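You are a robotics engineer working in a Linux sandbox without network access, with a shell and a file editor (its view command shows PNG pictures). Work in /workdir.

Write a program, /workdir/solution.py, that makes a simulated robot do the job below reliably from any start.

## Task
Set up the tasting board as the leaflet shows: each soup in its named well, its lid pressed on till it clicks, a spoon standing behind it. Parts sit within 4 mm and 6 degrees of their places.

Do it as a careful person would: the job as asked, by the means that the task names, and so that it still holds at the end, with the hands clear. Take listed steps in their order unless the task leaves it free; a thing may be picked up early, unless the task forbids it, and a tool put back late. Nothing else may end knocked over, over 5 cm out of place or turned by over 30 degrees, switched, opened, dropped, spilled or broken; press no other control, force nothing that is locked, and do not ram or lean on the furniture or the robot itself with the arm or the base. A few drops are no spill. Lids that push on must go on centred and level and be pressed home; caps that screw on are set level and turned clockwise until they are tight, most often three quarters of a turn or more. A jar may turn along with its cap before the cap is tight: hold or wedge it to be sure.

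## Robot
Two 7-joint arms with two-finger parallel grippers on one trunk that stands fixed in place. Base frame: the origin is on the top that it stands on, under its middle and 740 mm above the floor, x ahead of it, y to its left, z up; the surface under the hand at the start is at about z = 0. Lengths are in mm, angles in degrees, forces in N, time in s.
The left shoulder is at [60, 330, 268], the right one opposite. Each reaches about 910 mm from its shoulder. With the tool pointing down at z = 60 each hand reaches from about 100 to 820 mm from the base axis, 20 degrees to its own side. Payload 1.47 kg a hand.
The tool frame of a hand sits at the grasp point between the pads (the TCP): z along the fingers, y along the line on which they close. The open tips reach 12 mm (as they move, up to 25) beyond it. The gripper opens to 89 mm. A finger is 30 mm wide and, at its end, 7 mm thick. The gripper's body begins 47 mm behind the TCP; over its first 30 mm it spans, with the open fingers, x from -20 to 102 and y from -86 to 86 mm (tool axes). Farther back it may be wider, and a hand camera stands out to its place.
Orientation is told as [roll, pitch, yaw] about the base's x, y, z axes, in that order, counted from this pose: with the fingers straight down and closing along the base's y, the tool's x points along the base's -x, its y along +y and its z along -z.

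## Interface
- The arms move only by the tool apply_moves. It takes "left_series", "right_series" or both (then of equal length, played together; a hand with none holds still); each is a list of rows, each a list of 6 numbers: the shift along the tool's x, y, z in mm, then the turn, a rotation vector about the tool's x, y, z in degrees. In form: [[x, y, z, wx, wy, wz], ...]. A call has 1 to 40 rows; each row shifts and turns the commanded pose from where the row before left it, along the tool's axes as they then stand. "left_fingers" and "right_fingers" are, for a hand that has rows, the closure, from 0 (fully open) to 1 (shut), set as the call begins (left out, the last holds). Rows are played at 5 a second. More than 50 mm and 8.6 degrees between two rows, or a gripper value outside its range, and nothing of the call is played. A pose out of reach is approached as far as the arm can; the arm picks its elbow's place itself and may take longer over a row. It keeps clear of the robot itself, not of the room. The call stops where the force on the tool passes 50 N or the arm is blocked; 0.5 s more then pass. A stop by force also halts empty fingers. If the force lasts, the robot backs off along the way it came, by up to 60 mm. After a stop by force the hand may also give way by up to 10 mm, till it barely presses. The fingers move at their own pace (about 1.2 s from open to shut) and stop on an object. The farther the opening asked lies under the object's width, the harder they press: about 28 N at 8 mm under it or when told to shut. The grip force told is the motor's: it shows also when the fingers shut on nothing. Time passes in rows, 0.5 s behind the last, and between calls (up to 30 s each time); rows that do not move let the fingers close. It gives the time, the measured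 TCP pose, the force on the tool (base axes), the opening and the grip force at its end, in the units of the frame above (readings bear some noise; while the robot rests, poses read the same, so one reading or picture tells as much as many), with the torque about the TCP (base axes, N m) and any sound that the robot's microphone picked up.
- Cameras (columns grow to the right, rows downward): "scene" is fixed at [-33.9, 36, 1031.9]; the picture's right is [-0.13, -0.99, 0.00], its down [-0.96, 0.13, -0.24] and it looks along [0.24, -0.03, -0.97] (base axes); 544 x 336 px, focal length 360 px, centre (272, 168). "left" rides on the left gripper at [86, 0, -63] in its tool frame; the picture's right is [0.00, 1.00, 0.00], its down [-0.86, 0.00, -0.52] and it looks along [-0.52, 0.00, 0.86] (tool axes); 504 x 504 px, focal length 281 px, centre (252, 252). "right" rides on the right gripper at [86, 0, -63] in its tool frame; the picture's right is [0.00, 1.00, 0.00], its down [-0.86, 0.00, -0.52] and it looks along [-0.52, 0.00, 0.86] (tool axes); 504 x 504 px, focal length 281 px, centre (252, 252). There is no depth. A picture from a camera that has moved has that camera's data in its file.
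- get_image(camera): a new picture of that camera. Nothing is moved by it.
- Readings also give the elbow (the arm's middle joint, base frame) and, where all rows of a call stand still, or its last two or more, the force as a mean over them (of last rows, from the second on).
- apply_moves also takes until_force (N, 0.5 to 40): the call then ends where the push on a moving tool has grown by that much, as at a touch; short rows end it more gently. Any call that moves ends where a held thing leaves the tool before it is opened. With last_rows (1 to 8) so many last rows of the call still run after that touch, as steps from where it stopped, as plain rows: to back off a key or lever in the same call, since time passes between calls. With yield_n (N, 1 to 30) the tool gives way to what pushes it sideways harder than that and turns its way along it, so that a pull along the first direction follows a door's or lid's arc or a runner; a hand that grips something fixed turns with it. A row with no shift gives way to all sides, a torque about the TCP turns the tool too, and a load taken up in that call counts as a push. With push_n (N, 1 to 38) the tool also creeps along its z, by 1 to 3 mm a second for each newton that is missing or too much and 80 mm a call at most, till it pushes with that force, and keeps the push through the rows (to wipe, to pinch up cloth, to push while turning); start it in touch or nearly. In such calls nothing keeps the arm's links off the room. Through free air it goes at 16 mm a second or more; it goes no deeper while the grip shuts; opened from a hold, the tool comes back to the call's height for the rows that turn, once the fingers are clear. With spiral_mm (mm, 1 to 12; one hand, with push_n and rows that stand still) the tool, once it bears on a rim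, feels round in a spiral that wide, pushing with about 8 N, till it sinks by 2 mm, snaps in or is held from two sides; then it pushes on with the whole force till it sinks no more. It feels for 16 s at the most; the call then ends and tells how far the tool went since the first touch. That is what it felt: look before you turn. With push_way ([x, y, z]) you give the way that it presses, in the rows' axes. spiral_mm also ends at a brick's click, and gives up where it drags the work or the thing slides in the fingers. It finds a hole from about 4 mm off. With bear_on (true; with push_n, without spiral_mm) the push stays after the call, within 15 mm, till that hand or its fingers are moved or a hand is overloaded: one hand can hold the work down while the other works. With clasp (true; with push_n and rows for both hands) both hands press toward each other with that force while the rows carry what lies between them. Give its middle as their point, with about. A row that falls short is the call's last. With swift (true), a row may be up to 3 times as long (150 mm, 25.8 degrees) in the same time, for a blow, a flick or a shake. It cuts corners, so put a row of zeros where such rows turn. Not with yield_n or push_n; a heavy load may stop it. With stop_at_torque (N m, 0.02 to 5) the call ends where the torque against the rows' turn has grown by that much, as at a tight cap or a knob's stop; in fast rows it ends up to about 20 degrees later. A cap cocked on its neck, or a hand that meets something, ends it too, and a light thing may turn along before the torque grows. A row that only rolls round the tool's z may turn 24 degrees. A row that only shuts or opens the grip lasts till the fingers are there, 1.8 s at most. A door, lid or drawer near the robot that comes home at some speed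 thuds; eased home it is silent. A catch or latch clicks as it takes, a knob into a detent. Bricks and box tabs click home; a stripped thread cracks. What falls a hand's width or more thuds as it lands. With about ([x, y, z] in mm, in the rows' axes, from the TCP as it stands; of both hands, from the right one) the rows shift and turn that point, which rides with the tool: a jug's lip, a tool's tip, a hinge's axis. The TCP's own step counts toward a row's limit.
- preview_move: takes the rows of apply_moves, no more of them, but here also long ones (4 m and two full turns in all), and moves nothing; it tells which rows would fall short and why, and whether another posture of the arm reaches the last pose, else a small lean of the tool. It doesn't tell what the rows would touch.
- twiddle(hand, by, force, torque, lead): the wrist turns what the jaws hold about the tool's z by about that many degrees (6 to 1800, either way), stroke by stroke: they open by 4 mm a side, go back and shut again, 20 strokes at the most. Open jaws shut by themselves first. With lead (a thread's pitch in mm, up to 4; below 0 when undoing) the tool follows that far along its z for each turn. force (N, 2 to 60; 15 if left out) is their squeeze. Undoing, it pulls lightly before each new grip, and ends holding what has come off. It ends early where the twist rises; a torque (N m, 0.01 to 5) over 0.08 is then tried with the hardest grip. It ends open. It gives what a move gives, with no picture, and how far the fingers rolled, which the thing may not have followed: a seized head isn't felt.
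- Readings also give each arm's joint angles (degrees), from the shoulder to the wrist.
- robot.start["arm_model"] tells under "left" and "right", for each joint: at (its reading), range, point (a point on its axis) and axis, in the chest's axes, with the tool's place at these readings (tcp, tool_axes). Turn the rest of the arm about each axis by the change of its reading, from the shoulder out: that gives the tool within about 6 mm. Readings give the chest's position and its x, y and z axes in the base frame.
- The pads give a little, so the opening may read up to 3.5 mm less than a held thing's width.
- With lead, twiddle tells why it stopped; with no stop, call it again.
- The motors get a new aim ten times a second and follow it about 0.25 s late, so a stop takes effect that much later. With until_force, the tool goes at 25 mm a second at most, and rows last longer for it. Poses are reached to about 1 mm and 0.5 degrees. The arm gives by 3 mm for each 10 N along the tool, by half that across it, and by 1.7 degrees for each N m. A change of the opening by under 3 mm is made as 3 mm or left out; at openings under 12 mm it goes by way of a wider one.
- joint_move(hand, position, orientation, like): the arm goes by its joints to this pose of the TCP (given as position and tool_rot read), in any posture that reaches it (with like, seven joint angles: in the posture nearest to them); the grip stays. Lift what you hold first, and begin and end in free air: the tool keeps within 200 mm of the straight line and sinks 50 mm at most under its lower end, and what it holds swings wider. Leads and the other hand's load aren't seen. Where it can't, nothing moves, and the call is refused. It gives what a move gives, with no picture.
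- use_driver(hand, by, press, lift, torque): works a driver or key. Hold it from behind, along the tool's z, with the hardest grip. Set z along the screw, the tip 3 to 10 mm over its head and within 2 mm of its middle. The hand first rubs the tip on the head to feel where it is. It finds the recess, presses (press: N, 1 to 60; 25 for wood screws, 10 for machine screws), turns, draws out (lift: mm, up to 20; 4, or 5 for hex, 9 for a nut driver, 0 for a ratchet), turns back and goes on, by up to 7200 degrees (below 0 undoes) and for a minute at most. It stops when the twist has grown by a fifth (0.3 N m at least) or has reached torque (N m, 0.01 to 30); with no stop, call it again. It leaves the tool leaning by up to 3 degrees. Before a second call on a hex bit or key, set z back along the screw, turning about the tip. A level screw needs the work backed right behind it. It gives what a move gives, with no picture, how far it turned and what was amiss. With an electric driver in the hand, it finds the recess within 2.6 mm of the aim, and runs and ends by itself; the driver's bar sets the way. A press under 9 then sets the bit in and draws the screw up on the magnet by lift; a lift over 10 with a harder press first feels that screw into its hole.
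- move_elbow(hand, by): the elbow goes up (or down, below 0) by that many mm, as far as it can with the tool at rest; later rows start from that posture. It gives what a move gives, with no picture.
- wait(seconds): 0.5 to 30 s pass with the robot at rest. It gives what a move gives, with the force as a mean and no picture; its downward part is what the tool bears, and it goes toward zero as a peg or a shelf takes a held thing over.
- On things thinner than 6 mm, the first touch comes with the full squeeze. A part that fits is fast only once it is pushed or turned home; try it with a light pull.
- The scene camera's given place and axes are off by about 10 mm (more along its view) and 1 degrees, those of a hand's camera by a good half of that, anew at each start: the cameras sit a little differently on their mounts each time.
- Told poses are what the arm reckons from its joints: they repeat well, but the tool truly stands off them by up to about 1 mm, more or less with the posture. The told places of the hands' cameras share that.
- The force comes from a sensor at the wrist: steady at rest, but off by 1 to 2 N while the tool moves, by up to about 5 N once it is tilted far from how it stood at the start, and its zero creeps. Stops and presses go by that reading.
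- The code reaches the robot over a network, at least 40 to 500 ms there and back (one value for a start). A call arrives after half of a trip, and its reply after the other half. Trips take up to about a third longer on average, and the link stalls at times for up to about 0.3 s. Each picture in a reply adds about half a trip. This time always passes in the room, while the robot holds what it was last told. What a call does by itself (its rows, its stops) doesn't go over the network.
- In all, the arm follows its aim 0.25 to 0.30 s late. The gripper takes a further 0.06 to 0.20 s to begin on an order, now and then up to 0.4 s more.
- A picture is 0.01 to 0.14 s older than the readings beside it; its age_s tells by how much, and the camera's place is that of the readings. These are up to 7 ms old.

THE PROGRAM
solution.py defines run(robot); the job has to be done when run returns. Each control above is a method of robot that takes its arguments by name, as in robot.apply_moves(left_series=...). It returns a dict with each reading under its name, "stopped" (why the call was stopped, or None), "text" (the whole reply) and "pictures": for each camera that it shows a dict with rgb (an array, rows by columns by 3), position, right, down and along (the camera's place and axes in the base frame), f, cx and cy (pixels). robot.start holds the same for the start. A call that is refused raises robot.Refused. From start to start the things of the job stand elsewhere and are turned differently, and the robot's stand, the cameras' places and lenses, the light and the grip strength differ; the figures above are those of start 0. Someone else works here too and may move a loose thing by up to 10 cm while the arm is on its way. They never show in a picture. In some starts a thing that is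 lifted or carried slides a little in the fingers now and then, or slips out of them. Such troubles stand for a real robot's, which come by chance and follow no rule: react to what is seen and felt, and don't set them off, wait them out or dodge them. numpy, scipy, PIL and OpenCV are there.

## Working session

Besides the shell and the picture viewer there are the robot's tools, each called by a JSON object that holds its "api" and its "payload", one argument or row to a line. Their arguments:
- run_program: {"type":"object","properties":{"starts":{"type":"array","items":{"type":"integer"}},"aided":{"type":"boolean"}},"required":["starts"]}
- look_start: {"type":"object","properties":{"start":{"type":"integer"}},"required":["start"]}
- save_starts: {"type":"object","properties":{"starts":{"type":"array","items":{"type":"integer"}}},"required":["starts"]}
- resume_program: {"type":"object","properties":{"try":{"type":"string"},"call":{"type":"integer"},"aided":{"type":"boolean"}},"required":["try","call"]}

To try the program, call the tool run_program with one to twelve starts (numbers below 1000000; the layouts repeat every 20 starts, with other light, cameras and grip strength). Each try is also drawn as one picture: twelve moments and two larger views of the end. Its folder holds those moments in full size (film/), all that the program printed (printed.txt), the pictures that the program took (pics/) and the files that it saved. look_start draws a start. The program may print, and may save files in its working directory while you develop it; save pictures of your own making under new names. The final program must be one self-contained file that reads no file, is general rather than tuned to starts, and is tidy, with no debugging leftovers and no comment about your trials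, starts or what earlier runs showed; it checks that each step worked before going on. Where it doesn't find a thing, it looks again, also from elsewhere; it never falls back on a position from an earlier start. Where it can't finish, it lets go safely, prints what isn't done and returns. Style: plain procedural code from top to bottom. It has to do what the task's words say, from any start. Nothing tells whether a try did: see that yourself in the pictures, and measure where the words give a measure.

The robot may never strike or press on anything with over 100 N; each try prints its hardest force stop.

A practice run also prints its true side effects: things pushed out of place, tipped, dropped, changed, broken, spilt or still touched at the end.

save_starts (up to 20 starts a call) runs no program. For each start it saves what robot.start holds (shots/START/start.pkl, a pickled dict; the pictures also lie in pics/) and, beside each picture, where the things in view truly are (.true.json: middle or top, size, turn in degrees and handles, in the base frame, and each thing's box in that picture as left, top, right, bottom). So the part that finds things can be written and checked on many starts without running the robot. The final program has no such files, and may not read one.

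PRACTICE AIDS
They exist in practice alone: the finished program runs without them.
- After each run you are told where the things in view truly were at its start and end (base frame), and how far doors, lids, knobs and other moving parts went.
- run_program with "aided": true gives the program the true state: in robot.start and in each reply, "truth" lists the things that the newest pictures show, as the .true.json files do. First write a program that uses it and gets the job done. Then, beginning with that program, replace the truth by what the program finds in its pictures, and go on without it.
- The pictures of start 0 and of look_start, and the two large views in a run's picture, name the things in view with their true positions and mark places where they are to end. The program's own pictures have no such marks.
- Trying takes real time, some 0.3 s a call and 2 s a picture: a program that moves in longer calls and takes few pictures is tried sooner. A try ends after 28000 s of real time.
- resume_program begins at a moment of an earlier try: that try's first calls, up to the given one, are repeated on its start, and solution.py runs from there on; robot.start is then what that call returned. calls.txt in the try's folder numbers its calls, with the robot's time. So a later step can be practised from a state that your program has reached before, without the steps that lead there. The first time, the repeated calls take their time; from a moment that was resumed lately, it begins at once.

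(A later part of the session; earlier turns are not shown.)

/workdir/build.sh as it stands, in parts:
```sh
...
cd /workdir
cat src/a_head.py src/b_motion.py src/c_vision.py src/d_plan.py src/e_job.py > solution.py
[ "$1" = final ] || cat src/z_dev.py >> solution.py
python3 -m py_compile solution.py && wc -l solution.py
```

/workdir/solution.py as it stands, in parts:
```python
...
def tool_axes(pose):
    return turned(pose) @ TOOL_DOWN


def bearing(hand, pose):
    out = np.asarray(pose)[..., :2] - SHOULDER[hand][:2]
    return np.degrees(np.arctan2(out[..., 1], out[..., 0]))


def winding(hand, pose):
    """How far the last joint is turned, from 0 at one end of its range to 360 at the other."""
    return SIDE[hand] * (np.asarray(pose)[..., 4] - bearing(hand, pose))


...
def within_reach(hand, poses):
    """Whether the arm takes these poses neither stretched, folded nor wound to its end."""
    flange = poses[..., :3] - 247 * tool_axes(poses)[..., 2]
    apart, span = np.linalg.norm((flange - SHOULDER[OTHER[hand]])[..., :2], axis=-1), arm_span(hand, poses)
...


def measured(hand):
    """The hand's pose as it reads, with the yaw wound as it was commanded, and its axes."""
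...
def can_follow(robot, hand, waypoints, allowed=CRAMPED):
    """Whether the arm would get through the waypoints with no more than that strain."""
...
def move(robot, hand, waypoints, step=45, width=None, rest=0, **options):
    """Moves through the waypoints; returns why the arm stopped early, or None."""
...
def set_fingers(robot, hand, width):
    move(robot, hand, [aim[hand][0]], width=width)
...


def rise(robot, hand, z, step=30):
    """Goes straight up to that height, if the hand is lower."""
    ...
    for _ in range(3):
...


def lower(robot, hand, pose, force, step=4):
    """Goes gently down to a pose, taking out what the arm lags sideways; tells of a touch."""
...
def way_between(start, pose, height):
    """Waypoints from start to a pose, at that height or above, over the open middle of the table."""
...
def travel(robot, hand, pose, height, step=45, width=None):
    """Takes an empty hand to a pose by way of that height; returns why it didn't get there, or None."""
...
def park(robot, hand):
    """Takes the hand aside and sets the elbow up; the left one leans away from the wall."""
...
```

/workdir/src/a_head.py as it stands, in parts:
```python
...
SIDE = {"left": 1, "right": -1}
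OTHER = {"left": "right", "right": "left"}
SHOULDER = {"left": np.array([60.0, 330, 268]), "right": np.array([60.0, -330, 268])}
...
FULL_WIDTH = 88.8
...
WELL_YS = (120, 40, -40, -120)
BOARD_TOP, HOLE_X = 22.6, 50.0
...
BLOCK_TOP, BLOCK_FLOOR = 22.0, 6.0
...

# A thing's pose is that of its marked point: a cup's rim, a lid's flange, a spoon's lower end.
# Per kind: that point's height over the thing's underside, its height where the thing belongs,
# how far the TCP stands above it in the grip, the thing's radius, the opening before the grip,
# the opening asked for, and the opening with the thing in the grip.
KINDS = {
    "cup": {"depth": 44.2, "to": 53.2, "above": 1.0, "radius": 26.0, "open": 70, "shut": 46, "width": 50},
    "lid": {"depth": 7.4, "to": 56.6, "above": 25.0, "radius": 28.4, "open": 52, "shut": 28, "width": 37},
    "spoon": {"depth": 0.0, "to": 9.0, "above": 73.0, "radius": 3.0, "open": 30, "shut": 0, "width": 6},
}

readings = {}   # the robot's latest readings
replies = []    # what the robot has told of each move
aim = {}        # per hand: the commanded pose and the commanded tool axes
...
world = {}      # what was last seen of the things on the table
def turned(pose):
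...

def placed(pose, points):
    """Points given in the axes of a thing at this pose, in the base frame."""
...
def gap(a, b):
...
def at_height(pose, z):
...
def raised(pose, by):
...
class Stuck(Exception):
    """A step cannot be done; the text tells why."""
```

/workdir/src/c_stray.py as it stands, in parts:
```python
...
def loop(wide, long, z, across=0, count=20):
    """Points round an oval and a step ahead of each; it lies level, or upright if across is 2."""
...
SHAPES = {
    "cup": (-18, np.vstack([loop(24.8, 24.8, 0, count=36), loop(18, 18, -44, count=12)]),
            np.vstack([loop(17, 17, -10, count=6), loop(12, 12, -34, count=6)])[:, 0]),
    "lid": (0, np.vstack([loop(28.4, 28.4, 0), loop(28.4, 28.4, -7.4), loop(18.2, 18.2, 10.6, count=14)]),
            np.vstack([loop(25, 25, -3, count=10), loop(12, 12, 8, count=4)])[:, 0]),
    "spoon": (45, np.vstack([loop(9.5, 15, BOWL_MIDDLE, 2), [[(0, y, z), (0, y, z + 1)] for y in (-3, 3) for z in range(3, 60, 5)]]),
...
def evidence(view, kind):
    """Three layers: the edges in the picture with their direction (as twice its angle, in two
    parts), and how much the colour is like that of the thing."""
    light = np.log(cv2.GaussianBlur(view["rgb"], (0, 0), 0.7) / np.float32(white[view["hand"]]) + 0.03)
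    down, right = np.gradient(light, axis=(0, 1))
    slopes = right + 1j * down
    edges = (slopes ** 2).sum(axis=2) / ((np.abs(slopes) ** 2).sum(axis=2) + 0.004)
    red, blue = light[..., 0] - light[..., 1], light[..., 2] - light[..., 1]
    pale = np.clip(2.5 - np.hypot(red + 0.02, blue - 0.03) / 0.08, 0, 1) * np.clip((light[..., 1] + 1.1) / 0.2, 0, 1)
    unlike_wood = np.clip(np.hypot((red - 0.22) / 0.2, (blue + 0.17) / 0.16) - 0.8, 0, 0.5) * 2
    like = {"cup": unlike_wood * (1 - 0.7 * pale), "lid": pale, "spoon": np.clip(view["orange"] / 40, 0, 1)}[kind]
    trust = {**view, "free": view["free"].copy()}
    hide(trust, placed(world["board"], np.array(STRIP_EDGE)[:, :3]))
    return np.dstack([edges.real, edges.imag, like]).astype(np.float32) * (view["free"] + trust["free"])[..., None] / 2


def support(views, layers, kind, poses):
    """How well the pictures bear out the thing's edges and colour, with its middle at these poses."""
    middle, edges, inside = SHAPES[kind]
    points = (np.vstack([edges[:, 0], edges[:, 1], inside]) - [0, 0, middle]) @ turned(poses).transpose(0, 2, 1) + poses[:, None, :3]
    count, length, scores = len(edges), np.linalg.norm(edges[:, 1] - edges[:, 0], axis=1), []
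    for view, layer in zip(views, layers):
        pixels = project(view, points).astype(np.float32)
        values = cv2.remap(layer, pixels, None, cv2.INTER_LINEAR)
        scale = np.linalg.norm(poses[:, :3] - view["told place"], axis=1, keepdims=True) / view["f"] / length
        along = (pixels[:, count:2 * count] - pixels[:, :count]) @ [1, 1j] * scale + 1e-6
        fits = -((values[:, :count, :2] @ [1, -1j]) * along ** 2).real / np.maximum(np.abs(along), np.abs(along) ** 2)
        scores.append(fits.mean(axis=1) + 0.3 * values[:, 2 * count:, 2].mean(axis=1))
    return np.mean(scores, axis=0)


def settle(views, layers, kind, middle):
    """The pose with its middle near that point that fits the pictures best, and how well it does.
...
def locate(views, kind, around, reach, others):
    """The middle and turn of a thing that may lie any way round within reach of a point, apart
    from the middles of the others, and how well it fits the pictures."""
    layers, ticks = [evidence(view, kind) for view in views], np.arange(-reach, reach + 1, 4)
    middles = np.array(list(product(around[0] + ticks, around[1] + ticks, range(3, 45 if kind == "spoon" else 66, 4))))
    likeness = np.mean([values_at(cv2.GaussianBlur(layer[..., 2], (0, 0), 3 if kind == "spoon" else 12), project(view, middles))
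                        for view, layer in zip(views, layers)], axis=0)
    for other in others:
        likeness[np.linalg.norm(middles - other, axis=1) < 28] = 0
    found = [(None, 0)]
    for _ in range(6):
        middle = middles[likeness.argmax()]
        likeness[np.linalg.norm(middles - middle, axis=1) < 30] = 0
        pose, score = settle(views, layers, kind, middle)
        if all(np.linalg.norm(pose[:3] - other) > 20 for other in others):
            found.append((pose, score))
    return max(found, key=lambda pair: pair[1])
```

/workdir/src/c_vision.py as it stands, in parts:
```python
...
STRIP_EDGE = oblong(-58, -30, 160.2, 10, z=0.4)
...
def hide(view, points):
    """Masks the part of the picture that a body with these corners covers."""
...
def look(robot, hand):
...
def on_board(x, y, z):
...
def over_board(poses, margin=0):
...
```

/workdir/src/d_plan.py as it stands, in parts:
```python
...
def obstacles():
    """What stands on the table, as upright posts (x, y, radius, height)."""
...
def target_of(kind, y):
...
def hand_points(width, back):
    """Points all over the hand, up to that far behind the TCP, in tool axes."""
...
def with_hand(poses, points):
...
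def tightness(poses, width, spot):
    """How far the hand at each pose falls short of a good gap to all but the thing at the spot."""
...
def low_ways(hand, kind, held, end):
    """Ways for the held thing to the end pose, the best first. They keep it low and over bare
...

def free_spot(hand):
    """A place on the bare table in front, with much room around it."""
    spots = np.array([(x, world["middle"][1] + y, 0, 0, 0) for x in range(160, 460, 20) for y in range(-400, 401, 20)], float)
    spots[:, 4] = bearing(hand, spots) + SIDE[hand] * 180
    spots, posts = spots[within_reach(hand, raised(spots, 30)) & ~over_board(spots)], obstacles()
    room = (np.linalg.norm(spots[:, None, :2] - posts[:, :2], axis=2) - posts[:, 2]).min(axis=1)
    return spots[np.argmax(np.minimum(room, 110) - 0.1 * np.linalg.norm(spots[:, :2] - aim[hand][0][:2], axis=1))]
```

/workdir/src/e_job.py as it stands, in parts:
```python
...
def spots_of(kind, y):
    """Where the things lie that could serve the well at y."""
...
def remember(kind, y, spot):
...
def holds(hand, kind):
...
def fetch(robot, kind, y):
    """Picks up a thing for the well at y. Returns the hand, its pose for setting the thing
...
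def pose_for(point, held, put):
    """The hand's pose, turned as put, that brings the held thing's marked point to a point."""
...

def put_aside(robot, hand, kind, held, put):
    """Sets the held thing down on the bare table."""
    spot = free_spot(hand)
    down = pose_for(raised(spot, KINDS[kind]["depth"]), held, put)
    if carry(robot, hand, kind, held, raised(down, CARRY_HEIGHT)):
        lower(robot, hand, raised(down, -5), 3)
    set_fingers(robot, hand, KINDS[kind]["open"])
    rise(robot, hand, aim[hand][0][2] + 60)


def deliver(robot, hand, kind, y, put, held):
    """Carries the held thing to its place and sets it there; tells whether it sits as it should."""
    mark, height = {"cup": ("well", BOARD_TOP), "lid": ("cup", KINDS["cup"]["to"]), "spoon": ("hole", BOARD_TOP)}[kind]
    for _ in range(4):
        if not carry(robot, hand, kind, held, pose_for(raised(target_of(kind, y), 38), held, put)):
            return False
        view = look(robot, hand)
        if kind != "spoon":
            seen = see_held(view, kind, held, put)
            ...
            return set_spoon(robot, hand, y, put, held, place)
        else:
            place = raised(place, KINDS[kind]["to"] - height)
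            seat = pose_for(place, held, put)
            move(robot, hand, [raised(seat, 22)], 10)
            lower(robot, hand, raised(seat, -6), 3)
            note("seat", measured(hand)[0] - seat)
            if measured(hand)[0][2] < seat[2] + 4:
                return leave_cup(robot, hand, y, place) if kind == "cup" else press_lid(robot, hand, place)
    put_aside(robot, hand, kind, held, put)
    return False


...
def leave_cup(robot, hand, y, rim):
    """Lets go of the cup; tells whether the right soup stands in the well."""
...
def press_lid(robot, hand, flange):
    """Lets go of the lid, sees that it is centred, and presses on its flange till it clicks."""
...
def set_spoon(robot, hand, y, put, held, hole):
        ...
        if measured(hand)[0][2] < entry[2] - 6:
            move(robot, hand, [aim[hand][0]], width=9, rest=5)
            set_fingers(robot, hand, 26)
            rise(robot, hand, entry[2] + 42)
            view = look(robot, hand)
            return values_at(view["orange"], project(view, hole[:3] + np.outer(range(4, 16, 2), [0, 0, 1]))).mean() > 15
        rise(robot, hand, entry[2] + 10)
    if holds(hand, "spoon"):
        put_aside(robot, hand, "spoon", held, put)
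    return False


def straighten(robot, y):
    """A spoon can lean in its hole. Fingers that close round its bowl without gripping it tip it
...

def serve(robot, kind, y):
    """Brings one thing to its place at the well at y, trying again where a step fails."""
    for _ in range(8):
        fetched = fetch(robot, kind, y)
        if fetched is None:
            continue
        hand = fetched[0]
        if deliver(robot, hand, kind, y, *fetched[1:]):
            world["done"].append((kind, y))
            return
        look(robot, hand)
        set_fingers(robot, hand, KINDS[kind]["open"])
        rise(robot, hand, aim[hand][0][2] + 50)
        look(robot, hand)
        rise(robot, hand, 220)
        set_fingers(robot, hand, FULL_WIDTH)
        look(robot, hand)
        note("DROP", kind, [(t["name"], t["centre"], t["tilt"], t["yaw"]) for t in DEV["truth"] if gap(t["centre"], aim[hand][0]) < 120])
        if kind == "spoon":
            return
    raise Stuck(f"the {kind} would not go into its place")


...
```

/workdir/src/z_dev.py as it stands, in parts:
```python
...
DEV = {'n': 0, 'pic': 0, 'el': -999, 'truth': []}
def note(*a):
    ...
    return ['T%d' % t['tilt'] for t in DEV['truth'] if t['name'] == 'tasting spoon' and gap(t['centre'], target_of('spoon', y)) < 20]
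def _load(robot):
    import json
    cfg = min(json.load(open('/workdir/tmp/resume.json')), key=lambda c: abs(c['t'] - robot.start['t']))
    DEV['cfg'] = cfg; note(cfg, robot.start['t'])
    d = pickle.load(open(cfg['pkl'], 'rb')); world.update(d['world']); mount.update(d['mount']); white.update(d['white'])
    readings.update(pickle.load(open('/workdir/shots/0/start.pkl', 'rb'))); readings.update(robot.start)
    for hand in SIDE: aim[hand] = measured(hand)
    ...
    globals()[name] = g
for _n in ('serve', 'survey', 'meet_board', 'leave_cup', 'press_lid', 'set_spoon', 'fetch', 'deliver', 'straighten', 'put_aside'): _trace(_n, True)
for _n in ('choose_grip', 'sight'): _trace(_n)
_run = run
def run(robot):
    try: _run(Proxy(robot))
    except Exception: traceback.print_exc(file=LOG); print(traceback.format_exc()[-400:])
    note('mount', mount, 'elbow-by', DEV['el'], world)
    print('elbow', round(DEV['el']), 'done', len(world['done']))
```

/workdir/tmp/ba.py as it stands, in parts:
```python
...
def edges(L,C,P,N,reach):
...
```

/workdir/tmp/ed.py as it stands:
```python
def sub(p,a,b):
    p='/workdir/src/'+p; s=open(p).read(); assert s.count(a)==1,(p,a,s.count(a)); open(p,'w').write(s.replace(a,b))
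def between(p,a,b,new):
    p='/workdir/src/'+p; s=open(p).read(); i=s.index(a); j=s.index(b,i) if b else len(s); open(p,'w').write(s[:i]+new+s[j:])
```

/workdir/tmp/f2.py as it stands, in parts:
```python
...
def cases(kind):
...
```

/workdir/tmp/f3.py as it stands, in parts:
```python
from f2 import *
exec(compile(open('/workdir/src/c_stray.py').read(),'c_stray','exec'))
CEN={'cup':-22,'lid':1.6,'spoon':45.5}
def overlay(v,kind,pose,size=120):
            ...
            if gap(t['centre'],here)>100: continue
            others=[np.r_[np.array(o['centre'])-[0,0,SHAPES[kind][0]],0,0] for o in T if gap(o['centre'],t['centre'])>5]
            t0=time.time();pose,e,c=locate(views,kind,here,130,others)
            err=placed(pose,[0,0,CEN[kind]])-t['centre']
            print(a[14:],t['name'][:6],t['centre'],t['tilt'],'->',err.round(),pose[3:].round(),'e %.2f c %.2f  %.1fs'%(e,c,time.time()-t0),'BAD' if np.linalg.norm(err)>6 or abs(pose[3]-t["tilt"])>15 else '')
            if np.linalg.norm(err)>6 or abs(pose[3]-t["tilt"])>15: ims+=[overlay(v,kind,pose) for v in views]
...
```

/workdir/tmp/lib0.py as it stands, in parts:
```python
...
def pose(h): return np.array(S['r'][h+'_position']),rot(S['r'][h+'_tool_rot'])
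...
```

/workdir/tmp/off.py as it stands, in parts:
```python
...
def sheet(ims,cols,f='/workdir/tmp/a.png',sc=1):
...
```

```bash
cd /workdir && python3 - <<'E'
import sys;sys.path.insert(0,'tmp')
from ed import *
F='../tmp/f3.py'
sub(F,"others=[np.r_[np.array(o['centre'])-[0,0,SHAPES[kind][0]],0,0] for","others=[np.array(o['centre']) for")
sub(F,"pose,e,c=locate(views,kind,here,130,others)","pose,e=locate(views,kind,here,130,others);c=0;pose[:3]=placed(pose,[0,0,-SHAPES[kind][0]])")
sub(F,"'e %.2f c %.2f  %.1fs'%(e,c,time.time()-t0)","'%.2f %.0fs'%(e,time.time()-t0)")
sub(F,"print(a[14:],t['name'][:6],t['centre'],","print(a[14:17],a[-8:-4],t['name'][:6],")
E
python3 tmp/f3.py lid cup spoon
```

```text
017 r016 dome l 41 -> [ 0.  1. -2.] [  24. -168.] 0.56 1s BAD
017 r032 dome l 29 -> [-2. -0. -2.] [ 26. 169.] 0.79 1s 
017 r050 dome l 67 -> [162. -14. -11.] [79.  0.] 0.50 1s BAD
017 r050 dome l 30 -> [-1.  1. -0.] [ 28. 177.] 0.72 1s 
017 r079 dome l 10 -> [-1.  2. -2.] [  4. 100.] 0.84 1s 
017 r079 dome l 67 -> [ 138. -191.  -22.] [91.  9.] 0.51 1s BAD
018 r014 dome l 57 -> [30.  4. -1.] [37. 90.] 0.52 1s BAD
018 r030 dome l 0 -> [ 0.  0. -1.] [14. 76.] 0.96 1s 
018 r049 dome l 0 -> [-0.  0.  0.] [  9. 100.] 0.97 1s 
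018 r049 dome l 0 -> [1. 0. 1.] [ 3. 55.] 1.01 1s 
018 r067 dome l 0 -> [ 1. -1. -0.] [  2. 103.] 0.88 1s 
018 r067 dome l 0 -> [-0.  0.  1.] [ 6. 60.] 0.92 1s 
019 r016 dome l 54 -> [166.  19. -33.] [74.  0.] 0.56 1s BAD
019 r032 dome l 0 -> [ 1. -1.  1.] [ 8. 69.] 0.94 1s 
019 r050 dome l 0 -> [-0. -1.  1.] [10. 79.] 0.96 1s 
019 r068 dome l 20 -> [-0. -1.  1.] [22. 32.] 0.91 1s 
019 r068 dome l 0 -> [-34. 155.  23.] [ 41. -22.] 0.60 1s BAD
020 l014 tomato 51 -> [ 1.  0. -0.] [ 52. -36.] 0.94 1s 
020 l014 split  0 -> [ 1.  1. -0.] [ 1. 79.] 0.94 1s 
020 l030 tomato 93 -> [ 1. -1.  1.] [ 93. -57.] 0.74 1s 
020 l030 split  53 -> [  0.   9. -16.] [ 39. -99.] 0.72 1s BAD
020 l046 corn s 0 -> [ 2.  1. -1.] [  2. 115.] 0.99 1s 
020 l046 tomato 180 -> [37.  2. 37.] [157.  43.] 0.90 1s BAD
020 l062 black  0 -> [ 68.  94. -14.] [  39. -104.] 0.76 1s BAD
020 l062 tomato 180 -> [ 48.  30. -14.] [  39. -104.] 0.76 1s BAD
020 l062 corn s 0 -> [ 2.  1. -1.] [ 2. 74.] 0.91 1s 
021 l014 tomato 47 -> [-1.  2. -3.] [ 47. -96.] 0.92 1s 
021 l030 split  0 -> [ 0.  0. -0.] [ 1. 75.] 0.77 1s 
021 l030 tomato 47 -> [-1.  5. -5.] [ 48. -99.] 0.97 1s BAD
021 l046 split  0 -> [12. 52. 15.] [141.  63.] 0.98 1s BAD
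021 l046 corn s 81 -> [142.  71.  39.] [141.  63.] 0.98 1s BAD
021 l062 black  0 -> [-0.  0.  1.] [ 1. 82.] 0.77 1s 
022 r014 tastin 90 -> [-0.  2.  1.] [89. 80.] 1.05 1s Traceback (most recent call last):
  File "/workdir/tmp/f3.py", line 21, in <module>
    t0=time.time();pose,e=locate(views,kind,here,130,others);c=0;pose[:3]=placed(pose,[0,0,-SHAPES[kind][0]])
                                                                          ~~~~~~^^^^^^^^^^^^^^^^^^^^^^^^^^^^^
  File "a_head", line 57, in placed
  File "a_head", line 52, in turned
IndexError: too many indices for array: array is 0-dimensional, but 1 were indexed
```

```bash
cd /workdir && python3 - <<'E'
import sys;sys.path.insert(0,'tmp')
from ed import *
F='c_stray.py'
sub(F,'''def support(views''','''def clearance(points):
    """How high these points are over the table, the board or what sits in its wells."""
    local = (points - world["board"][:3]) @ turned(world["board"])
    ground = BOARD_TOP * over_board(points, -5)
    for y in WELL_YS:
        filled = ("cup", y) in world["done"]
        ground[np.hypot(local[..., 0], local[..., 1] - y) < 23] = 47 if filled else 9
    return points[..., 2] - ground


def support(views''')
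sub(F,'''    return np.mean(scores, axis=0)


def settle''','''    lowest = clearance(points[:, :count]).min(axis=1)
    return np.mean(scores, axis=0) - np.clip(0.03 * (np.abs(lowest - 2) - 5), 0, 0.3)


def settle''')
sub(F,'''    trust = {**view, "free": view["free"].copy()}
    hide(trust, placed(world["board"], np.array(STRIP_EDGE)[:, :3]))
    return np.dstack([edges.real, edges.imag, like]).astype(np.float32) * (view["free"] + trust["free"])[..., None] / 2
''','''    plain = {**view, "free": view["free"].copy()}
    if kind != "spoon":
        hide(plain, placed(world["board"], np.array(STRIP_EDGE)[:, :3]))
        hide(plain, placed(world["leaflet"], [(x, y, 1.75 * x) for x in (0, 100) for y in (-210, 210)]))
        hide(plain, placed(world["block"], list(product((-22, 22), (-85, 85), (0, -BLOCK_TOP)))))
    return np.dstack([edges.real, edges.imag, like]).astype(np.float32) * (0.6 * view["free"] + 0.4 * plain["free"])[..., None]
''')
sub(F,'''    for other in others:
''','''    likeness[(np.abs(clearance(middles) - 18) > 20) | ((middles - world["leaflet"][:3]) @ turned(world["leaflet"])[:, 0] > 10)] = 0
    for other in others:
''')
F='../tmp/f3.py'
sub(F,"c=0;pose[:3]","c=0\n            if pose is None: print(a[14:],'none');continue\n            pose[:3]")
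sub(F,"            t0=time.time();","            if kind!='cup': world['done']=[('cup',y) for y in WELL_YS]\n            t0=time.time();")
E
python3 tmp/f3.py lid cup spoon
```

```text
017 r016 dome l 41 -> [-0.  1. -1.] [  24. -169.] 0.59 2s BAD
017 r032 dome l 29 -> [-2. -0. -1.] [ 26. 169.] 0.79 2s 
017 r050 dome l 67 -> [24.  9. -3.] [  15. -171.] 0.56 2s BAD
017 r050 dome l 30 -> [-1.  1. -0.] [ 29. 177.] 0.73 2s 
017 r079 dome l 10 -> [-1.  2. -2.] [  4. 100.] 0.85 2s 
017_start10/r079.pkl none
018 r014 dome l 57 -> [30.  4. -1.] [36. 90.] 0.52 2s BAD
018 r030 dome l 0 -> [0. 1. 2.] [10. 77.] 0.95 2s 
018 r049 dome l 0 -> [-0.  1.  1.] [  9. 100.] 0.96 2s 
018 r049 dome l 0 -> [1. 0. 2.] [ 2. 75.] 1.01 2s 
018 r067 dome l 0 -> [1. 0. 1.] [ 2. 68.] 0.88 2s 
018 r067 dome l 0 -> [-0.  0.  1.] [ 5. 60.] 0.93 2s 
019 r016 dome l 54 -> [-1. -2. -1.] [  52. -167.] 0.50 2s 
019 r032 dome l 0 -> [ 1. -1.  1.] [ 6. 71.] 0.94 2s 
019 r050 dome l 0 -> [-0. -1.  2.] [ 9. 78.] 0.95 2s 
019 r068 dome l 20 -> [-0. -1.  1.] [22. 32.] 0.91 2s 
019 r068 dome l 0 -> [-0. -1.  0.] [ 2. 35.] 0.72 2s 
020 l014 tomato 51 -> [1. 0. 0.] [ 52. -36.] 0.94 2s 
020 l014 split  0 -> [1. 0. 0.] [  1. 143.] 0.94 2s 
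020 l030 tomato 93 -> [ 1. -1.  2.] [ 93. -57.] 0.75 2s 
020 l030 split  53 -> [ 1. -2.  4.] [52. 82.] 0.71 2s 
020 l046 corn s 0 -> [ 2.  1. -2.] [  1. 117.] 0.99 2s 
020 l046 tomato 180 -> [ 0.  0. -2.] [ 178. -147.] 0.57 2s 
020 l062 black  0 -> [2. 1. 1.] [ 0. 66.] 0.70 2s 
020 l062 tomato 180 -> [ 0.  1. -2.] [178. 128.] 0.61 2s 
020 l062 corn s 0 -> [1. 0. 0.] [  0. 133.] 0.91 1s 
021 l014 tomato 47 -> [0. 0. 1.] [ 47. -98.] 0.92 1s 
021 l030 split  0 -> [22. 55. 15.] [150.  95.] 0.89 1s BAD
021 l030 tomato 47 -> [1. 2. 1.] [ 46. -98.] 0.98 1s 
021 l046 split  0 -> [0. 1. 1.] [  2. 120.] 0.82 1s 
021 l046 corn s 81 -> [141.  72.  39.] [139.  59.] 0.97 1s BAD
021 l062 black  0 -> [-0.  0.  1.] [ 2. 83.] 0.79 1s 
022 r014 tastin 90 -> [-1.  2.  1.] [88. 79.] 1.05 1s 
022 r030 tastin 72 -> [-9.  4.  9.] [ 56. 162.] 0.70 1s BAD
022_start10/r030.pkl none
022 r046 tastin 90 -> [-1.  1.  0.] [92. 92.] 1.01 1s 
022 r062 tastin 90 -> [-1.  3. -2.] [ 92. 118.] 0.94 1s 
023 r014 tastin 90 -> [ 3. -2. -5.] [ 68. 163.] 0.73 1s BAD
023 r030 tastin 71 -> [-1.  1. -0.] [  70. -156.] 1.06 1s 
023 r030 tastin 90 -> [ 1.  0. -5.] [ 68. 171.] 0.85 1s BAD
023 r046 tastin 71 -> [-1.  1. -0.] [ 69. 156.] 1.05 1s 
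023 r046 tastin 74 -> [-1.  2. -0.] [  73. -167.] 1.06 1s 
023 r062 tastin 90 -> [-1.  2. -1.] [92. 90.] 1.14 1s 
```

```bash
cd /workdir && cat > tmp/f4.py <<'E'
from f3 import *
ims=[]
for i,c,tilt,az in ((0,[337,95,48],41,-155),(2,[342,-58,52],67,175),(4,[388,213,52],57,180),(8,[339,103,51],54,-170)):
    views=[lv(f) for f in cases('lid')[i]];world['done']=[('cup',y) for y in WELL_YS]
    L=[evidence(v,'lid') for v in views]
    rng=np.random.default_rng(0);P=np.r_[c,tilt,az]+rng.normal(size=(8000,5))*[1.5,1.5,1.5,3,8]
    B=[cv2.GaussianBlur(l,(0,0),.85) for l in L]
    s=support(views,B,'lid',P);p=P[s.argmax()];print(p,s.max(),[support([v],[b],'lid',p[None]) for v,b in zip(views,B)])
    pose=np.r_[placed(p,[0,0,0]),p[3:]]
    for v,l in zip(views,L):
        ims.append(overlay(v,'lid',pose))
        w=dict(v,rgb=np.dstack([np.hypot(l[...,0],l[...,1])*255,l[...,2]*160,l[...,2]*160]).astype(np.float32));im=overlay(w,'lid',pose);ims.append(im)
sheet(ims,4)
E
python3 tmp/f4.py
```

```text
[ 336.55   96.35   46.44   39.16 -151.2 ] 0.5525146471016613 [array([0.65]), array([0.46])]
[341.06 -57.1   53.98  63.91 192.92] 0.4203062093183723 [array([0.49]), array([0.35])]
[390.51 213.5   50.    57.26 181.23] 0.47935002816525185 [array([0.58]), array([0.38])]
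[ 339.33  101.24   49.86   52.44 -167.67] 0.4972608181620103 [array([0.6]), array([0.4])]
```

View /workdir/tmp/a.png

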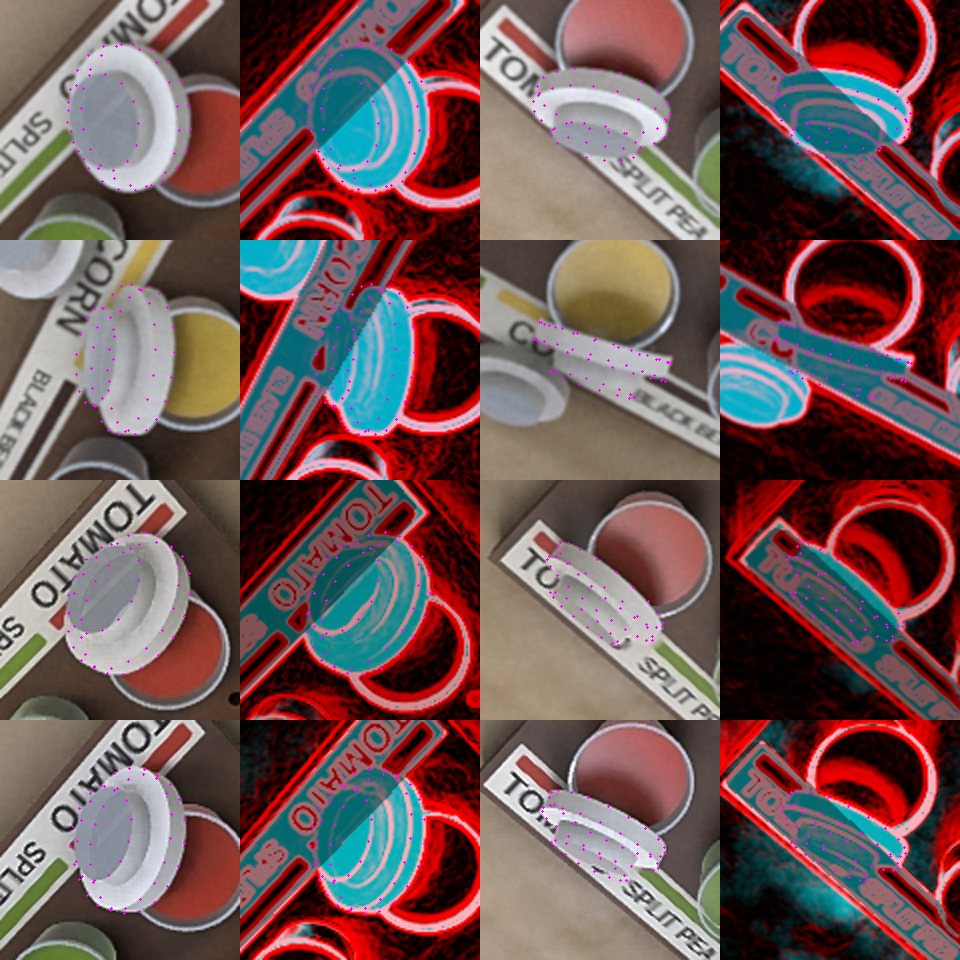

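```bash
cd /workdir && python3 - <<'E'
import sys;sys.path.insert(0,'tmp')
from ed import *
F='c_stray.py'
sub(F,'''        scores.append(fits.mean(axis=1) + 0.3 * values[:, 2 * count:, 2].mean(axis=1))''','''        scores.append((0.3 + fits.mean(axis=1)) * values[:, 2 * count:, 2].mean(axis=1))''')
between(F,'''    plain = {**view''','''def clearance''','''    return np.dstack([edges.real, edges.imag, like]).astype(np.float32) * view["free"][..., None]


''')
sub(F,'''    for other in others:
''','''    likeness[np.abs((middles - world["block"][:3]) @ turned(world["block"]) / [22, 85, 99]).max(axis=1) < 1] = 0
    for other in others:
''')
E
grep -n "def clearance" -A2 src/c_stray.py | head; python3 tmp/f3.py lid cup spoon | awk '{printf "%s | ", $0; if (NR%2==0) print ""}' | sed 's/  */ /g'
```

```text
37:def clearance(points):
38-    """How high these points are over the table, the board or what sits in its wells."""
39-    local = (points - world["board"][:3]) @ turned(world["board"])
017 r016 dome l 41 -> [-0. 1. -1.] [ 25. -168.] 0.68 2s BAD | 017 r032 dome l 29 -> [-2. -0. -2.] [ 26. 169.] 0.80 2s | 
017 r050 dome l 67 -> [-2. 1. 2.] [ 64. -166.] 0.58 2s | 017 r050 dome l 30 -> [-1. 1. 0.] [ 28. 177.] 0.74 2s | 
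017 r079 dome l 10 -> [-1. 2. -2.] [ 5. 73.] 0.90 2s | 017 r079 dome l 67 -> [-1. 0. 0.] [ 67. -166.] 0.62 2s | 
018 r014 dome l 57 -> [ 1. 0. -1.] [ 57. 180.] 0.61 2s | 018 r030 dome l 0 -> [0. 1. 2.] [ 9. 76.] 0.94 2s | 
018 r049 dome l 0 -> [0. 1. 1.] [ 8. 99.] 0.96 2s | 018 r049 dome l 0 -> [1. 0. 2.] [ 2. 29.] 1.02 2s | 
018 r067 dome l 0 -> [ 0. -0. 2.] [ 5. 70.] 0.88 2s | 018 r067 dome l 0 -> [0. 1. 2.] [ 7. 60.] 0.92 2s | 
019 r016 dome l 54 -> [-1. -2. -1.] [ 52. -167.] 0.62 2s | 019 r032 dome l 0 -> [ 1. -1. 1.] [ 6. 69.] 0.94 2s | 
019 r050 dome l 0 -> [-0. -2. 0.] [ 7. 79.] 0.95 2s | 019 r068 dome l 20 -> [-0. -1. 1.] [22. 32.] 0.91 2s | 
019 r068 dome l 0 -> [-0. -2. -1.] [ 3. 38.] 0.71 2s | 020 l014 tomato 51 -> [ 0. -0. 1.] [ 51. -36.] 0.89 1s | 
020 l014 split 0 -> [ 1. 12. 3.] [ 45. -93.] 0.84 1s BAD | 020 l030 tomato 93 -> [ 1. -0. 2.] [ 93. -57.] 0.74 1s | 
020 l030 split 53 -> [-2. 0. -1.] [56. 79.] 0.70 1s | 020 l046 corn s 0 -> [ 1. 1. -2.] [ 2. 84.] 1.02 1s | 
020 l046 tomato 180 -> [ 1. 0. -0.] [ 177. -145.] 0.69 1s | 020 l062 black 0 -> [-2. 8. 2.] [ 29. -61.] 0.60 1s BAD | 
020 l062 tomato 180 -> [ 0. 1. -1.] [179. 124.] 0.73 1s | 020 l062 corn s 0 -> [ 4. 13. 2.] [ 47. -102.] 0.85 1s BAD | 
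021 l014 tomato 47 -> [ 0. -0. -2.] [ 42. -98.] 0.90 1s | 021 l030 split 0 -> [21. 55. 15.] [150. 96.] 0.92 2s BAD | 
021 l030 tomato 47 -> [-1. 3. -3.] [ 47. -98.] 0.98 1s | 021 l046 split 0 -> [13. 53. 15.] [141. 63.] 0.99 1s BAD | 
021 l046 corn s 81 -> [143. 73. 38.] [141. 63.] 0.99 1s BAD | 021 l062 black 0 -> [-0. 12. 1.] [ 32. -95.] 0.63 1s BAD | 
022 r014 tastin 90 -> [-0. 2. 1.] [89. 79.] 1.05 1s | 022 r030 tastin 72 -> [-5. 5. 26.] [114. 171.] 0.67 1s BAD | 
022_start10/r030.pkl none | 022 r046 tastin 90 -> [-1. 2. -0.] [92. 92.] 1.01 1s | 
022 r062 tastin 90 -> [-1. 3. -2.] [ 94. 118.] 0.92 1s | 023 r014 tastin 90 -> [10. 5. 12.] [20. 81.] 0.66 1s BAD | 
023 r030 tastin 71 -> [-1. 1. -0.] [ 70. -156.] 1.05 1s | 023 r030 tastin 90 -> [ 0. 0. -5.] [ 60. 170.] 0.82 1s BAD | 
023 r046 tastin 71 -> [-1. 1. -1.] [ 68. 155.] 1.05 1s | 023 r046 tastin 74 -> [-1. 1. 0.] [ 74. -167.] 1.06 1s | 
023 r062 tastin 90 -> [-1. 2. -1.] [93. 90.] 1.13 1s | 
```

```bash
cd /workdir && cp -r src src_v2 && python3 - <<'E'
import sys;sys.path.insert(0,'tmp')
from ed import *
F='c_stray.py'
between(F,'def clearance(points):','def support(','''def clearance(points, margin):
    """How high these points are over the table, the board or what sits in its wells, all taken
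    to be wider by the margin."""
    local = (points - world["board"][:3]) @ turned(world["board"])
    ground = BOARD_TOP * over_board(points, margin)
    for y in WELL_YS:
        off = np.hypot(local[..., 0], local[..., 1] - y)
        ground[off < 20.7 - margin] = 9
        for kind, top in (("cup", 53), ("lid", 63)):
            if (kind, y) in world["done"]:
                ground[off < KINDS[kind]["radius"] + margin] = top
    return points[..., 2] - ground


''')
sub(F,"lowest = clearance(points[:, :count]).min(axis=1)","lowest = clearance(points, -5).min(axis=1)")
sub(F,"np.abs(clearance(middles) - 18) > 20","np.abs(clearance(middles, -5) - 18) > 20")
sub(F,"loop(12, 12, 8, count=4)])[:, 0])","loop(12, 12, 8, count=3), loop(0, 0, -3, count=1)])[:, 0])")
sub(F,'''    return max(found, key=lambda pair: pair[1])
''','''    pose, score = max(found, key=lambda pair: pair[1])
    note("located", pose, score)
    return pose if score > 0.5 else None
''')
sub(F,'''    from the middles of the others, and how well it fits the pictures."""''','''    from the middles of the others. None if the pictures don't show it."""''')
sub(F,"    found = [(None, 0)]\n    for _ in range(6):","    found = [(None, 0)]\n    for _ in range(6 if reach > 50 else 2):")

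F='a_head.py'
between(F,'# A thing\'s pose is that','readings = {}','''# A thing's pose is that of its marked point: a cup's rim, a lid's flange, a spoon's lower end.
# Per kind: that point's height over the thing's underside and its height where the thing belongs,
# how far the TCP stands above it in the grip, the thing's radius, and its width in the grip.
KINDS = {
    "cup": {"depth": 44.2, "to": 53.2, "above": 1.0, "radius": 26.0, "open": 70, "shut": 46, "width": 50},
    "lid": {"depth": 7.4, "to": 56.6, "above": 25.0, "radius": 28.4, "open": 52, "shut": 28, "width": 37},
    "spoon": {"depth": 0.0, "to": 9.0, "above": 73.0, "radius": 3.0, "open": 30, "shut": 0, "width": 6},
}
# Where along its axis a fallen thing may be gripped, the best place first.
FALLEN_GRIPS = {"cup": (-2,), "lid": (-3.7,), "spoon": (42, 33, 24, 15)}

''')

F='d_plan.py'
s=open('src/'+F).read();i=s.index('def free_spot(')
s=s[:i]+'''def roomiest(robot, hand, poses, costs, width, spot):
    """Of these poses, the one that the arm can come down to with most room at least cost, or None."""
    usable = within_reach(hand, poses) & within_reach(hand, raised(poses, 60))
    poses, costs = poses[usable], costs[usable]
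    for pose in poses[np.argsort(costs + 0.1 * tightness(poses, width, spot) ** 2)[:20]]:
        if can_follow(robot, hand, way_between(aim[hand][0], pose, 140)):
            return pose
    return None


def free_spots(hand):
    """Places on the bare table in front with much room around them, the nearest first."""
    spots = np.array([(x, world["middle"][1] + y, 0, 0, 0) for x in range(180, 460, 20) for y in range(-420, 421, 30)], float)
    spots, posts = spots[~over_board(spots)], obstacles()
    room = (np.linalg.norm(spots[:, None, :2] - posts[:, :2], axis=2) - posts[:, 2]).min(axis=1)
    cramped = np.maximum(300 - np.linalg.norm(spots[:, :2] - SHOULDER[hand][:2], axis=1), 0)
    return spots[np.argsort(0.1 * np.linalg.norm(spots[:, :2] - aim[hand][0][:2], axis=1) + 0.3 * cramped - np.minimum(room, 110))]


def fallen_grips(kind, thing):
    """Ways to take a fallen thing across its axis, the best first: the hand, its pose, and the pitch
    at which it would then hold the thing upright. Near the ground the pads take it with a corner."""
    grips, width = [], 2 * KINDS[kind]["radius"]
    turns = np.array([(pitch, thing[4] + turn) for pitch in range(-30, 71, 10) for turn in range(-540, 541, 15)])
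    axes = tool_axes(np.c_[np.zeros((len(turns), 3)), turns])
    up = turned(thing)[:, 2] @ axes
    turns, axes, up = (values[np.abs(up[:, 1]) < 0.1] for values in (turns, axes, up))
    upright = np.degrees(np.arctan2(up[:, 0], -up[:, 2]))
    corner = np.einsum("nij,nj->ni", axes, np.outer(np.sign(turns[:, 0]), [-15, 0, 0]) + [0, 0, 15])
    points = np.vstack([hand_points(width, 200), hand_points(width + 18, 200)])
    for rank, along in enumerate(FALLEN_GRIPS[kind]):
        poses = np.c_[placed(thing, [0, 0, along]) - (points[:, 2].max() - 15) * axes[:, :, 2], turns]
        part = np.maximum(clearance(with_hand(poses, points[points[:, 2] > -20]), 2).min(axis=1) / corner[:, 2], 0.3)
        poses[:, :3] -= np.minimum(part, 0.85)[:, None] * corner
        costs = 0.05 * tightness(poses, width + 18, thing) ** 2 + 0.2 * np.abs(poses[:, 3]) + 5 * rank
        if kind == "spoon":
            costs += 60 * ((np.abs(upright + 15) > 18) | (rank > 0))
        else:
            costs += 0.2 * np.abs(upright) + 2 * np.abs(upright - np.clip(upright, -30, 70))
        clear = clearance(with_hand(poses, points), 1).min(axis=1) > -2.5
        for hand in SIDE:
            usable = clear & within_reach(hand, poses) & within_reach(hand, raised(poses, 90))
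            extra = 0.03 * np.abs(winding(hand, poses) - 180) + 0.02 * gap(thing, SHOULDER[hand])
            grips += [(costs[n] + extra[n], hand, poses[n], upright[n]) for n in np.flatnonzero(usable)]
    return [grip[1:] for grip in sorted(grips, key=lambda grip: grip[0])]


'''
open('src/'+F,'w').write(s)

F='e_job.py'
between(F,'def put_aside(','def deliver(','''def put_aside(robot, hand, pitch, turns=(180, 150, 210, 120, 240, 90, 270)):
    """Sets down on the bare table what the hand holds, at that pitch and with the wrist wound by one of the turns."""
    width = readings[hand + "_gripper_width"]
    for spot in free_spots(hand)[:12]:
        poses = np.array([[*spot[:3], pitch, bearing(hand, spot) + SIDE[hand] * turn] for turn in turns])
        poses[:, 2] -= with_hand(poses, hand_points(width, 200))[..., 2].min()
        down = roomiest(robot, hand, poses, np.arange(len(turns)), width + 20, poses[0] + 99)
        if down is not None:
            move(robot, hand, way_between(aim[hand][0], at_height(down, 90), 120), 30)
            if readings[hand + "_gripper_width"] > width - 3:
                lower(robot, hand, down, 3)
            break
    else:
        lower(robot, hand, at_height(aim[hand][0], 20), 3)
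    set_fingers(robot, hand, max(width + 22, 30))


''')
sub(F,'''                return leave_cup(robot, hand, y, place) if kind == "cup" else press_lid(robot, hand, place)
    put_aside(robot, hand, kind, held, put)''','''                return leave_cup(robot, hand, y, place) if kind == "cup" else press_lid(robot, hand, place)
    put_aside(robot, hand, put[3])''')
sub(F,'put_aside(robot, hand, "spoon", held, put)','put_aside(robot, hand, put[3])')
between(F,'def serve(','def run(','''# ---------------------------------------------------------------- when a thing has gone astray

def views_round(robot, hand, spot, height):
    """Pictures of a spot from all round it."""
    views, middle = [], world["middle"]
    over = np.array([np.clip(spot[0], 230, middle[0] + 70), np.clip(spot[1] - middle[1], -400, 400) + middle[1], height, 0, 0])
    for turn in (55, 140, 225, 305)[::1 if winding(hand, aim[hand][0]) < 180 else -1]:
        over[4] = bearing(hand, over) + SIDE[hand] * turn
        if within_reach(hand, over) and not travel(robot, hand, over.copy(), height, width=FULL_WIDTH):
            views.append(look(robot, hand))
    return views


def hunt(robot, kind, y, first):
    """Looks for the thing that has gone astray, from the first place outward. Notes it if it stands
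    upright; else gives its pose."""
    known = [target_of(kind, well) for well in WELL_YS if (kind, well) in world["done"]]
    known += list(world["cups"].values()) if kind == "cup" else spots_of(kind, y)
    others = [placed(pose, [0, 0, SHAPES[kind][0]]) for pose in known]
    places = [np.array([x, world["middle"][1] + aside]) for x in (220, world["middle"][0] + 60) for aside in range(-400, 401, 200)]
    for place in [first] + sorted(places, key=lambda place: gap(place, first)):
        hands = [hand for hand in SIDE if 200 < gap(place, SHOULDER[hand]) < 620] or list(SIDE)
        hand = min(hands, key=lambda hand: gap(place, aim[hand][0]))
        views = views_round(robot, hand, place, 180)
        middle = locate(views, kind, place, 140, others) if len(views) > 1 else None
        if middle is not None:
            middle = locate(views_round(robot, hand, middle, 135) or views, kind, middle, 24, others)
        if middle is None:
            continue
        thing = np.r_[placed(middle, [0, 0, -SHAPES[kind][0]]), middle[3:]]
        note("TRUE", _true(kind, middle))
        if kind == "spoon" or thing[3] > 14:
            return thing
        remember(kind, y, thing * [1, 1, 1, 0, 0])
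        return None
    raise Stuck(f"the {kind} that went astray cannot be found")


def lift_fallen(robot, kind, y, thing):
    """Picks up a fallen thing with a leaning hand, and turns the hand to right it. A cup or lid is
    then stood on the table. A spoon is kept as in fetch; if it lay where the hand couldn't lean
    enough, it is laid down again where there is room."""
    width = 2 * KINDS[kind]["radius"]
    for hand, pick, upright in fallen_grips(kind, thing)[:60]:
        park(robot, OTHER[hand])
        if can_follow(robot, hand, way_between(aim[hand][0], raised(pick, 70), 150) + [pick]):
            break
    else:
        raise Stuck(f"no hand can get at the fallen {kind}")
    note("fallen grip", hand, pick, upright)
    travel(robot, hand, raised(pick, 70), 150, width=width + 18)
    move(robot, hand, [raised(pick, 30)], 10)
    if lower(robot, hand, raised(pick, -2), 3, 2):
        rise(robot, hand, aim[hand][0][2] + 0.8)
    gripped = abs(set_fingers(robot, hand, width - 9) - width + 1) < 4.5
    grip, axes = measured(hand)
    if not gripped:
        set_fingers(robot, hand, width + 18)
        return hand, None, None
    away = placed(thing, [0, 0, SHAPES[kind][0]])[:2] - np.array([on_board(0, well, 0)[:2] for well in WELL_YS])
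    away = min(away, key=np.linalg.norm)
    move(robot, hand, [aim[hand][0] + np.r_[12 * away / np.linalg.norm(away), 20, 0, 0]], 5)
    rise(robot, hand, pick[2] + 60, 15)
    if kind != "spoon":
        put_aside(robot, hand, np.clip(upright, -30, 70))
        return hand, None, None
    held, target = (thing[:3] - grip[:3]) @ axes * [1, 0, 1], target_of(kind, y)
    turns = np.arange(-360, 361, 10)
    puts = np.array([pose_for(target, held, [0, 0, 0, upright, target[4] + turn]) for turn in turns])
    put = roomiest(robot, hand, puts, np.abs((turns + 90) % 180 - 90), 26, target) if abs(upright + 15) < 18 else None
    if put is None:
        put_aside(robot, hand, upright - 90 * np.sign(upright), (180, 150, 210, 120, 240) if upright < 0 else (60, 300, 90, 270))
        return hand, None, None
    move(robot, hand, [np.r_[aim[hand][0][:2], 140, upright, pick[4]]], 20)
    return hand, put, held


def serve(robot, kind, y):
    """Brings one thing to its place at the well at y, trying again where a step fails."""
    fallen = None
    for _ in range(12):
        fetched = fetch(robot, kind, y) if fallen is None else lift_fallen(robot, kind, y, fallen)
        if fetched is None:
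            continue
        hand, put, held = fetched
        if put is not None and deliver(robot, hand, kind, y, put, held):
            return
        last = aim[hand][0]
        set_fingers(robot, hand, max(readings[hand + "_gripper_width"], KINDS[kind]["open"]))
        rise(robot, hand, 180)
        fallen = hunt(robot, kind, y, last)
        if fallen is not None and fallen[3] < 25 and kind == "spoon" and gap(fallen, target_of(kind, y)) < 12:
            return
    raise Stuck(f"the {kind} would not go into its place")


''')
sub(F,'''                serve(robot, kind, y)
''','''                serve(robot, kind, y)
                world["done"].append((kind, y))
''')
sub('z_dev.py','def _load(robot):','''def _true(kind, p):
    T = [t for t in DEV['truth'] if {'cup': 'soup', 'lid': 'lid', 'spoon': 'tasting spoon'}[kind] in t['name']]
    return [(np.array(t['centre']) - p[:3], t['tilt']) for t in sorted(T, key=lambda t: gap(t['centre'], p))[:1]]
def _load(robot):''')
sub('z_dev.py',"'straighten', 'put_aside')","'straighten', 'put_aside', 'hunt', 'lift_fallen')")
E
sed -i 's#src/c_vision.py src/d_plan.py#src/c_vision.py src/c_stray.py src/d_plan.py#' build.sh
cat > tmp/x3.py <<'E'


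# ---- experiment: let go once per thing on the way, then let the program recover
_carry = carry
def carry(robot, hand, kind, held, end):
    if DEV.get('drop'):
        DEV['drop'] = False
        way = low_ways(hand, kind, held, end)[0]
        near = np.flatnonzero(over_board(way, 25))[0]
        cut = DEV['rng'].integers(max(near - 2, 2), len(way) - 1)
        move(robot, hand, way[:1], 12); move(robot, hand, way[1:cut])
        move(robot, hand, way[cut:cut + 4], width=KINDS[kind]['width'] + 6)
        set_fingers(robot, hand, KINDS[kind]['shut'])
        note('LET GO')
        return holds(hand, kind)
    return _carry(robot, hand, kind, held, end)
def _exp(robot):
    _load(robot); cfg = DEV['cfg']
    DEV['rng'] = np.random.default_rng(cfg['seed'])
    kind = cfg['kind']
    for y in WELL_YS[:cfg.get('n', 4)]:
        DEV['drop'] = True
        try:
            serve(robot, kind, y); world['done'].append((kind, y))
        except Stuck as why: note('STUCK', why); print('STUCK', why)
    if kind == 'spoon':
        for y in WELL_YS:
            if ('spoon', y) in world['done']: note('STRAIGHT', y, straighten(robot, y))
_run = _exp
E
./build.sh && cat tmp/x3.py >> solution.py; cat tmp/resume.json
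```

```text
1351 solution.py
[{"pkl": "/workdir/runs/016_start6/r107.pkl", "t": 192.2, "kind": "lid", "seed": 2}, {"pkl": "/workdir/runs/016_start17/r104.pkl", "t": 147.5, "kind": "lid", "seed": 3}, {"pkl": "/workdir/runs/016_start15/l034.pkl", "t": 59.1, "kind": "cup", "seed": 4}, {"pkl": "/workdir/runs/016_start0/l031.pkl", "t": 49.4, "kind": "cup", "seed": 5}, {"pkl": "/workdir/runs/016_start10/r210.pkl", "t": 328.5, "kind": "spoon", "seed": 6}, {"pkl": "/workdir/runs/016_start15/r207.pkl", "t": 307.7, "kind": "spoon", "seed": 7}]
```

{"api": "resume_program", "payload": {
  "try": "016_start10",
  "call": 104,
  "aided": true
}}

```text
start 10: the program ran to its end; ended at 993 s after 529 calls; force stops 0; side effects: none; picture: runs/024_start10/film.png
truly, at the start (base frame, mm): tomato soup sample middle [162.0, 59.0, 23.0], turned -99.0 degrees; split pea soup sample middle [366.0, 377.0, 23.0], turned 85.0 degrees; corn soup sample middle [130.0, 207.0, 23.0], turned -89.0 degrees; black bean soup sample middle [223.0, 299.0, 23.0], turned -40.0 degrees; tasting spoon middle [492.0, -234.0, 52.0], turned -80.0 degrees; tasting spoon middle [499.0, -277.0, 52.0], turned -80.0 degrees; tasting spoon middle [506.0, -321.0, 52.0], turned -80.0 degrees; tasting spoon middle [514.0, -364.0, 52.0], turned -80.0 degrees; dome lid middle [238.0, -239.0, 9.0], turned 112.0 degrees; dome lid middle [169.0, -329.0, 9.0], turned 103.0 degrees; dome lid middle [392.0, -260.0, 9.0], turned 77.0 degrees; dome lid middle [303.0, -373.0, 9.0], turned 58.0 degrees; leaflet middle [600.0, 21.0, 133.0], turned -88.0 degrees; tasting board middle [369.0, -8.0, 12.0], turned -90.0 degrees; napkin carton middle [683.0, 292.0, 58.0], turned -92.0 degrees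; spoon block middle [503.0, -299.0, 11.0], turned -80.0 degrees
truly, at the end (base frame, mm): tomato soup sample middle [368.0, 113.0, 32.0], turned -100.0 degrees; split pea soup sample middle [368.0, 33.0, 32.0], turned 85.0 degrees; corn soup sample middle [368.0, -47.0, 32.0], turned -89.0 degrees; black bean soup sample middle [368.0, -127.0, 32.0], turned -56.0 degrees; tasting spoon middle [492.0, -234.0, 52.0], turned -80.0 degrees; tasting spoon middle [499.0, -277.0, 52.0], turned -80.0 degrees; tasting spoon middle [506.0, -321.0, 52.0], turned -80.0 degrees; tasting spoon middle [514.0, -364.0, 52.0], turned -80.0 degrees; dome lid middle [238.0, -239.0, 9.0], turned 112.0 degrees; dome lid middle [169.0, -329.0, 9.0], turned 103.0 degrees; dome lid middle [392.0, -260.0, 9.0], turned 77.0 degrees; dome lid middle [303.0, -373.0, 9.0], turned 58.0 degrees; spoon block middle [503.0, -299.0, 11.0], turned -80.0 degrees; tasting board middle [369.0, -8.0, 12.0], turned -90.0 degrees; spoon carton middle [683.0, -308.0, 58.0], turned -88.0 degrees; spoon carton middle [677.0, -368.0, 58.0], turned -91.0 degrees
STUCK the lid would not go into its place
STUCK the lid would not go into its place
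STUCK the lid would not go into its place
STUCK the lid would not go into its place
elbow 152 done 4
```

```bash
cd /workdir && python3 tmp/res.py runs/016_start10 "== serve lid 120" "kind='lid',seed=1"; head -3 runs/024_start10/log.txt | cut -c1-200
```

```text
016_start10 104 {'pkl': '/workdir/runs/016_start10/r109.pkl', 't': 171.2, 'kind': 'lid', 'seed': 1}
   # {'pkl': '/workdir/runs/016_start6/r107.pkl', 't': 192.2, 'kind': 'lid', 'seed': 2} 171.2
== serve lid 120
== fetch lid 120
```

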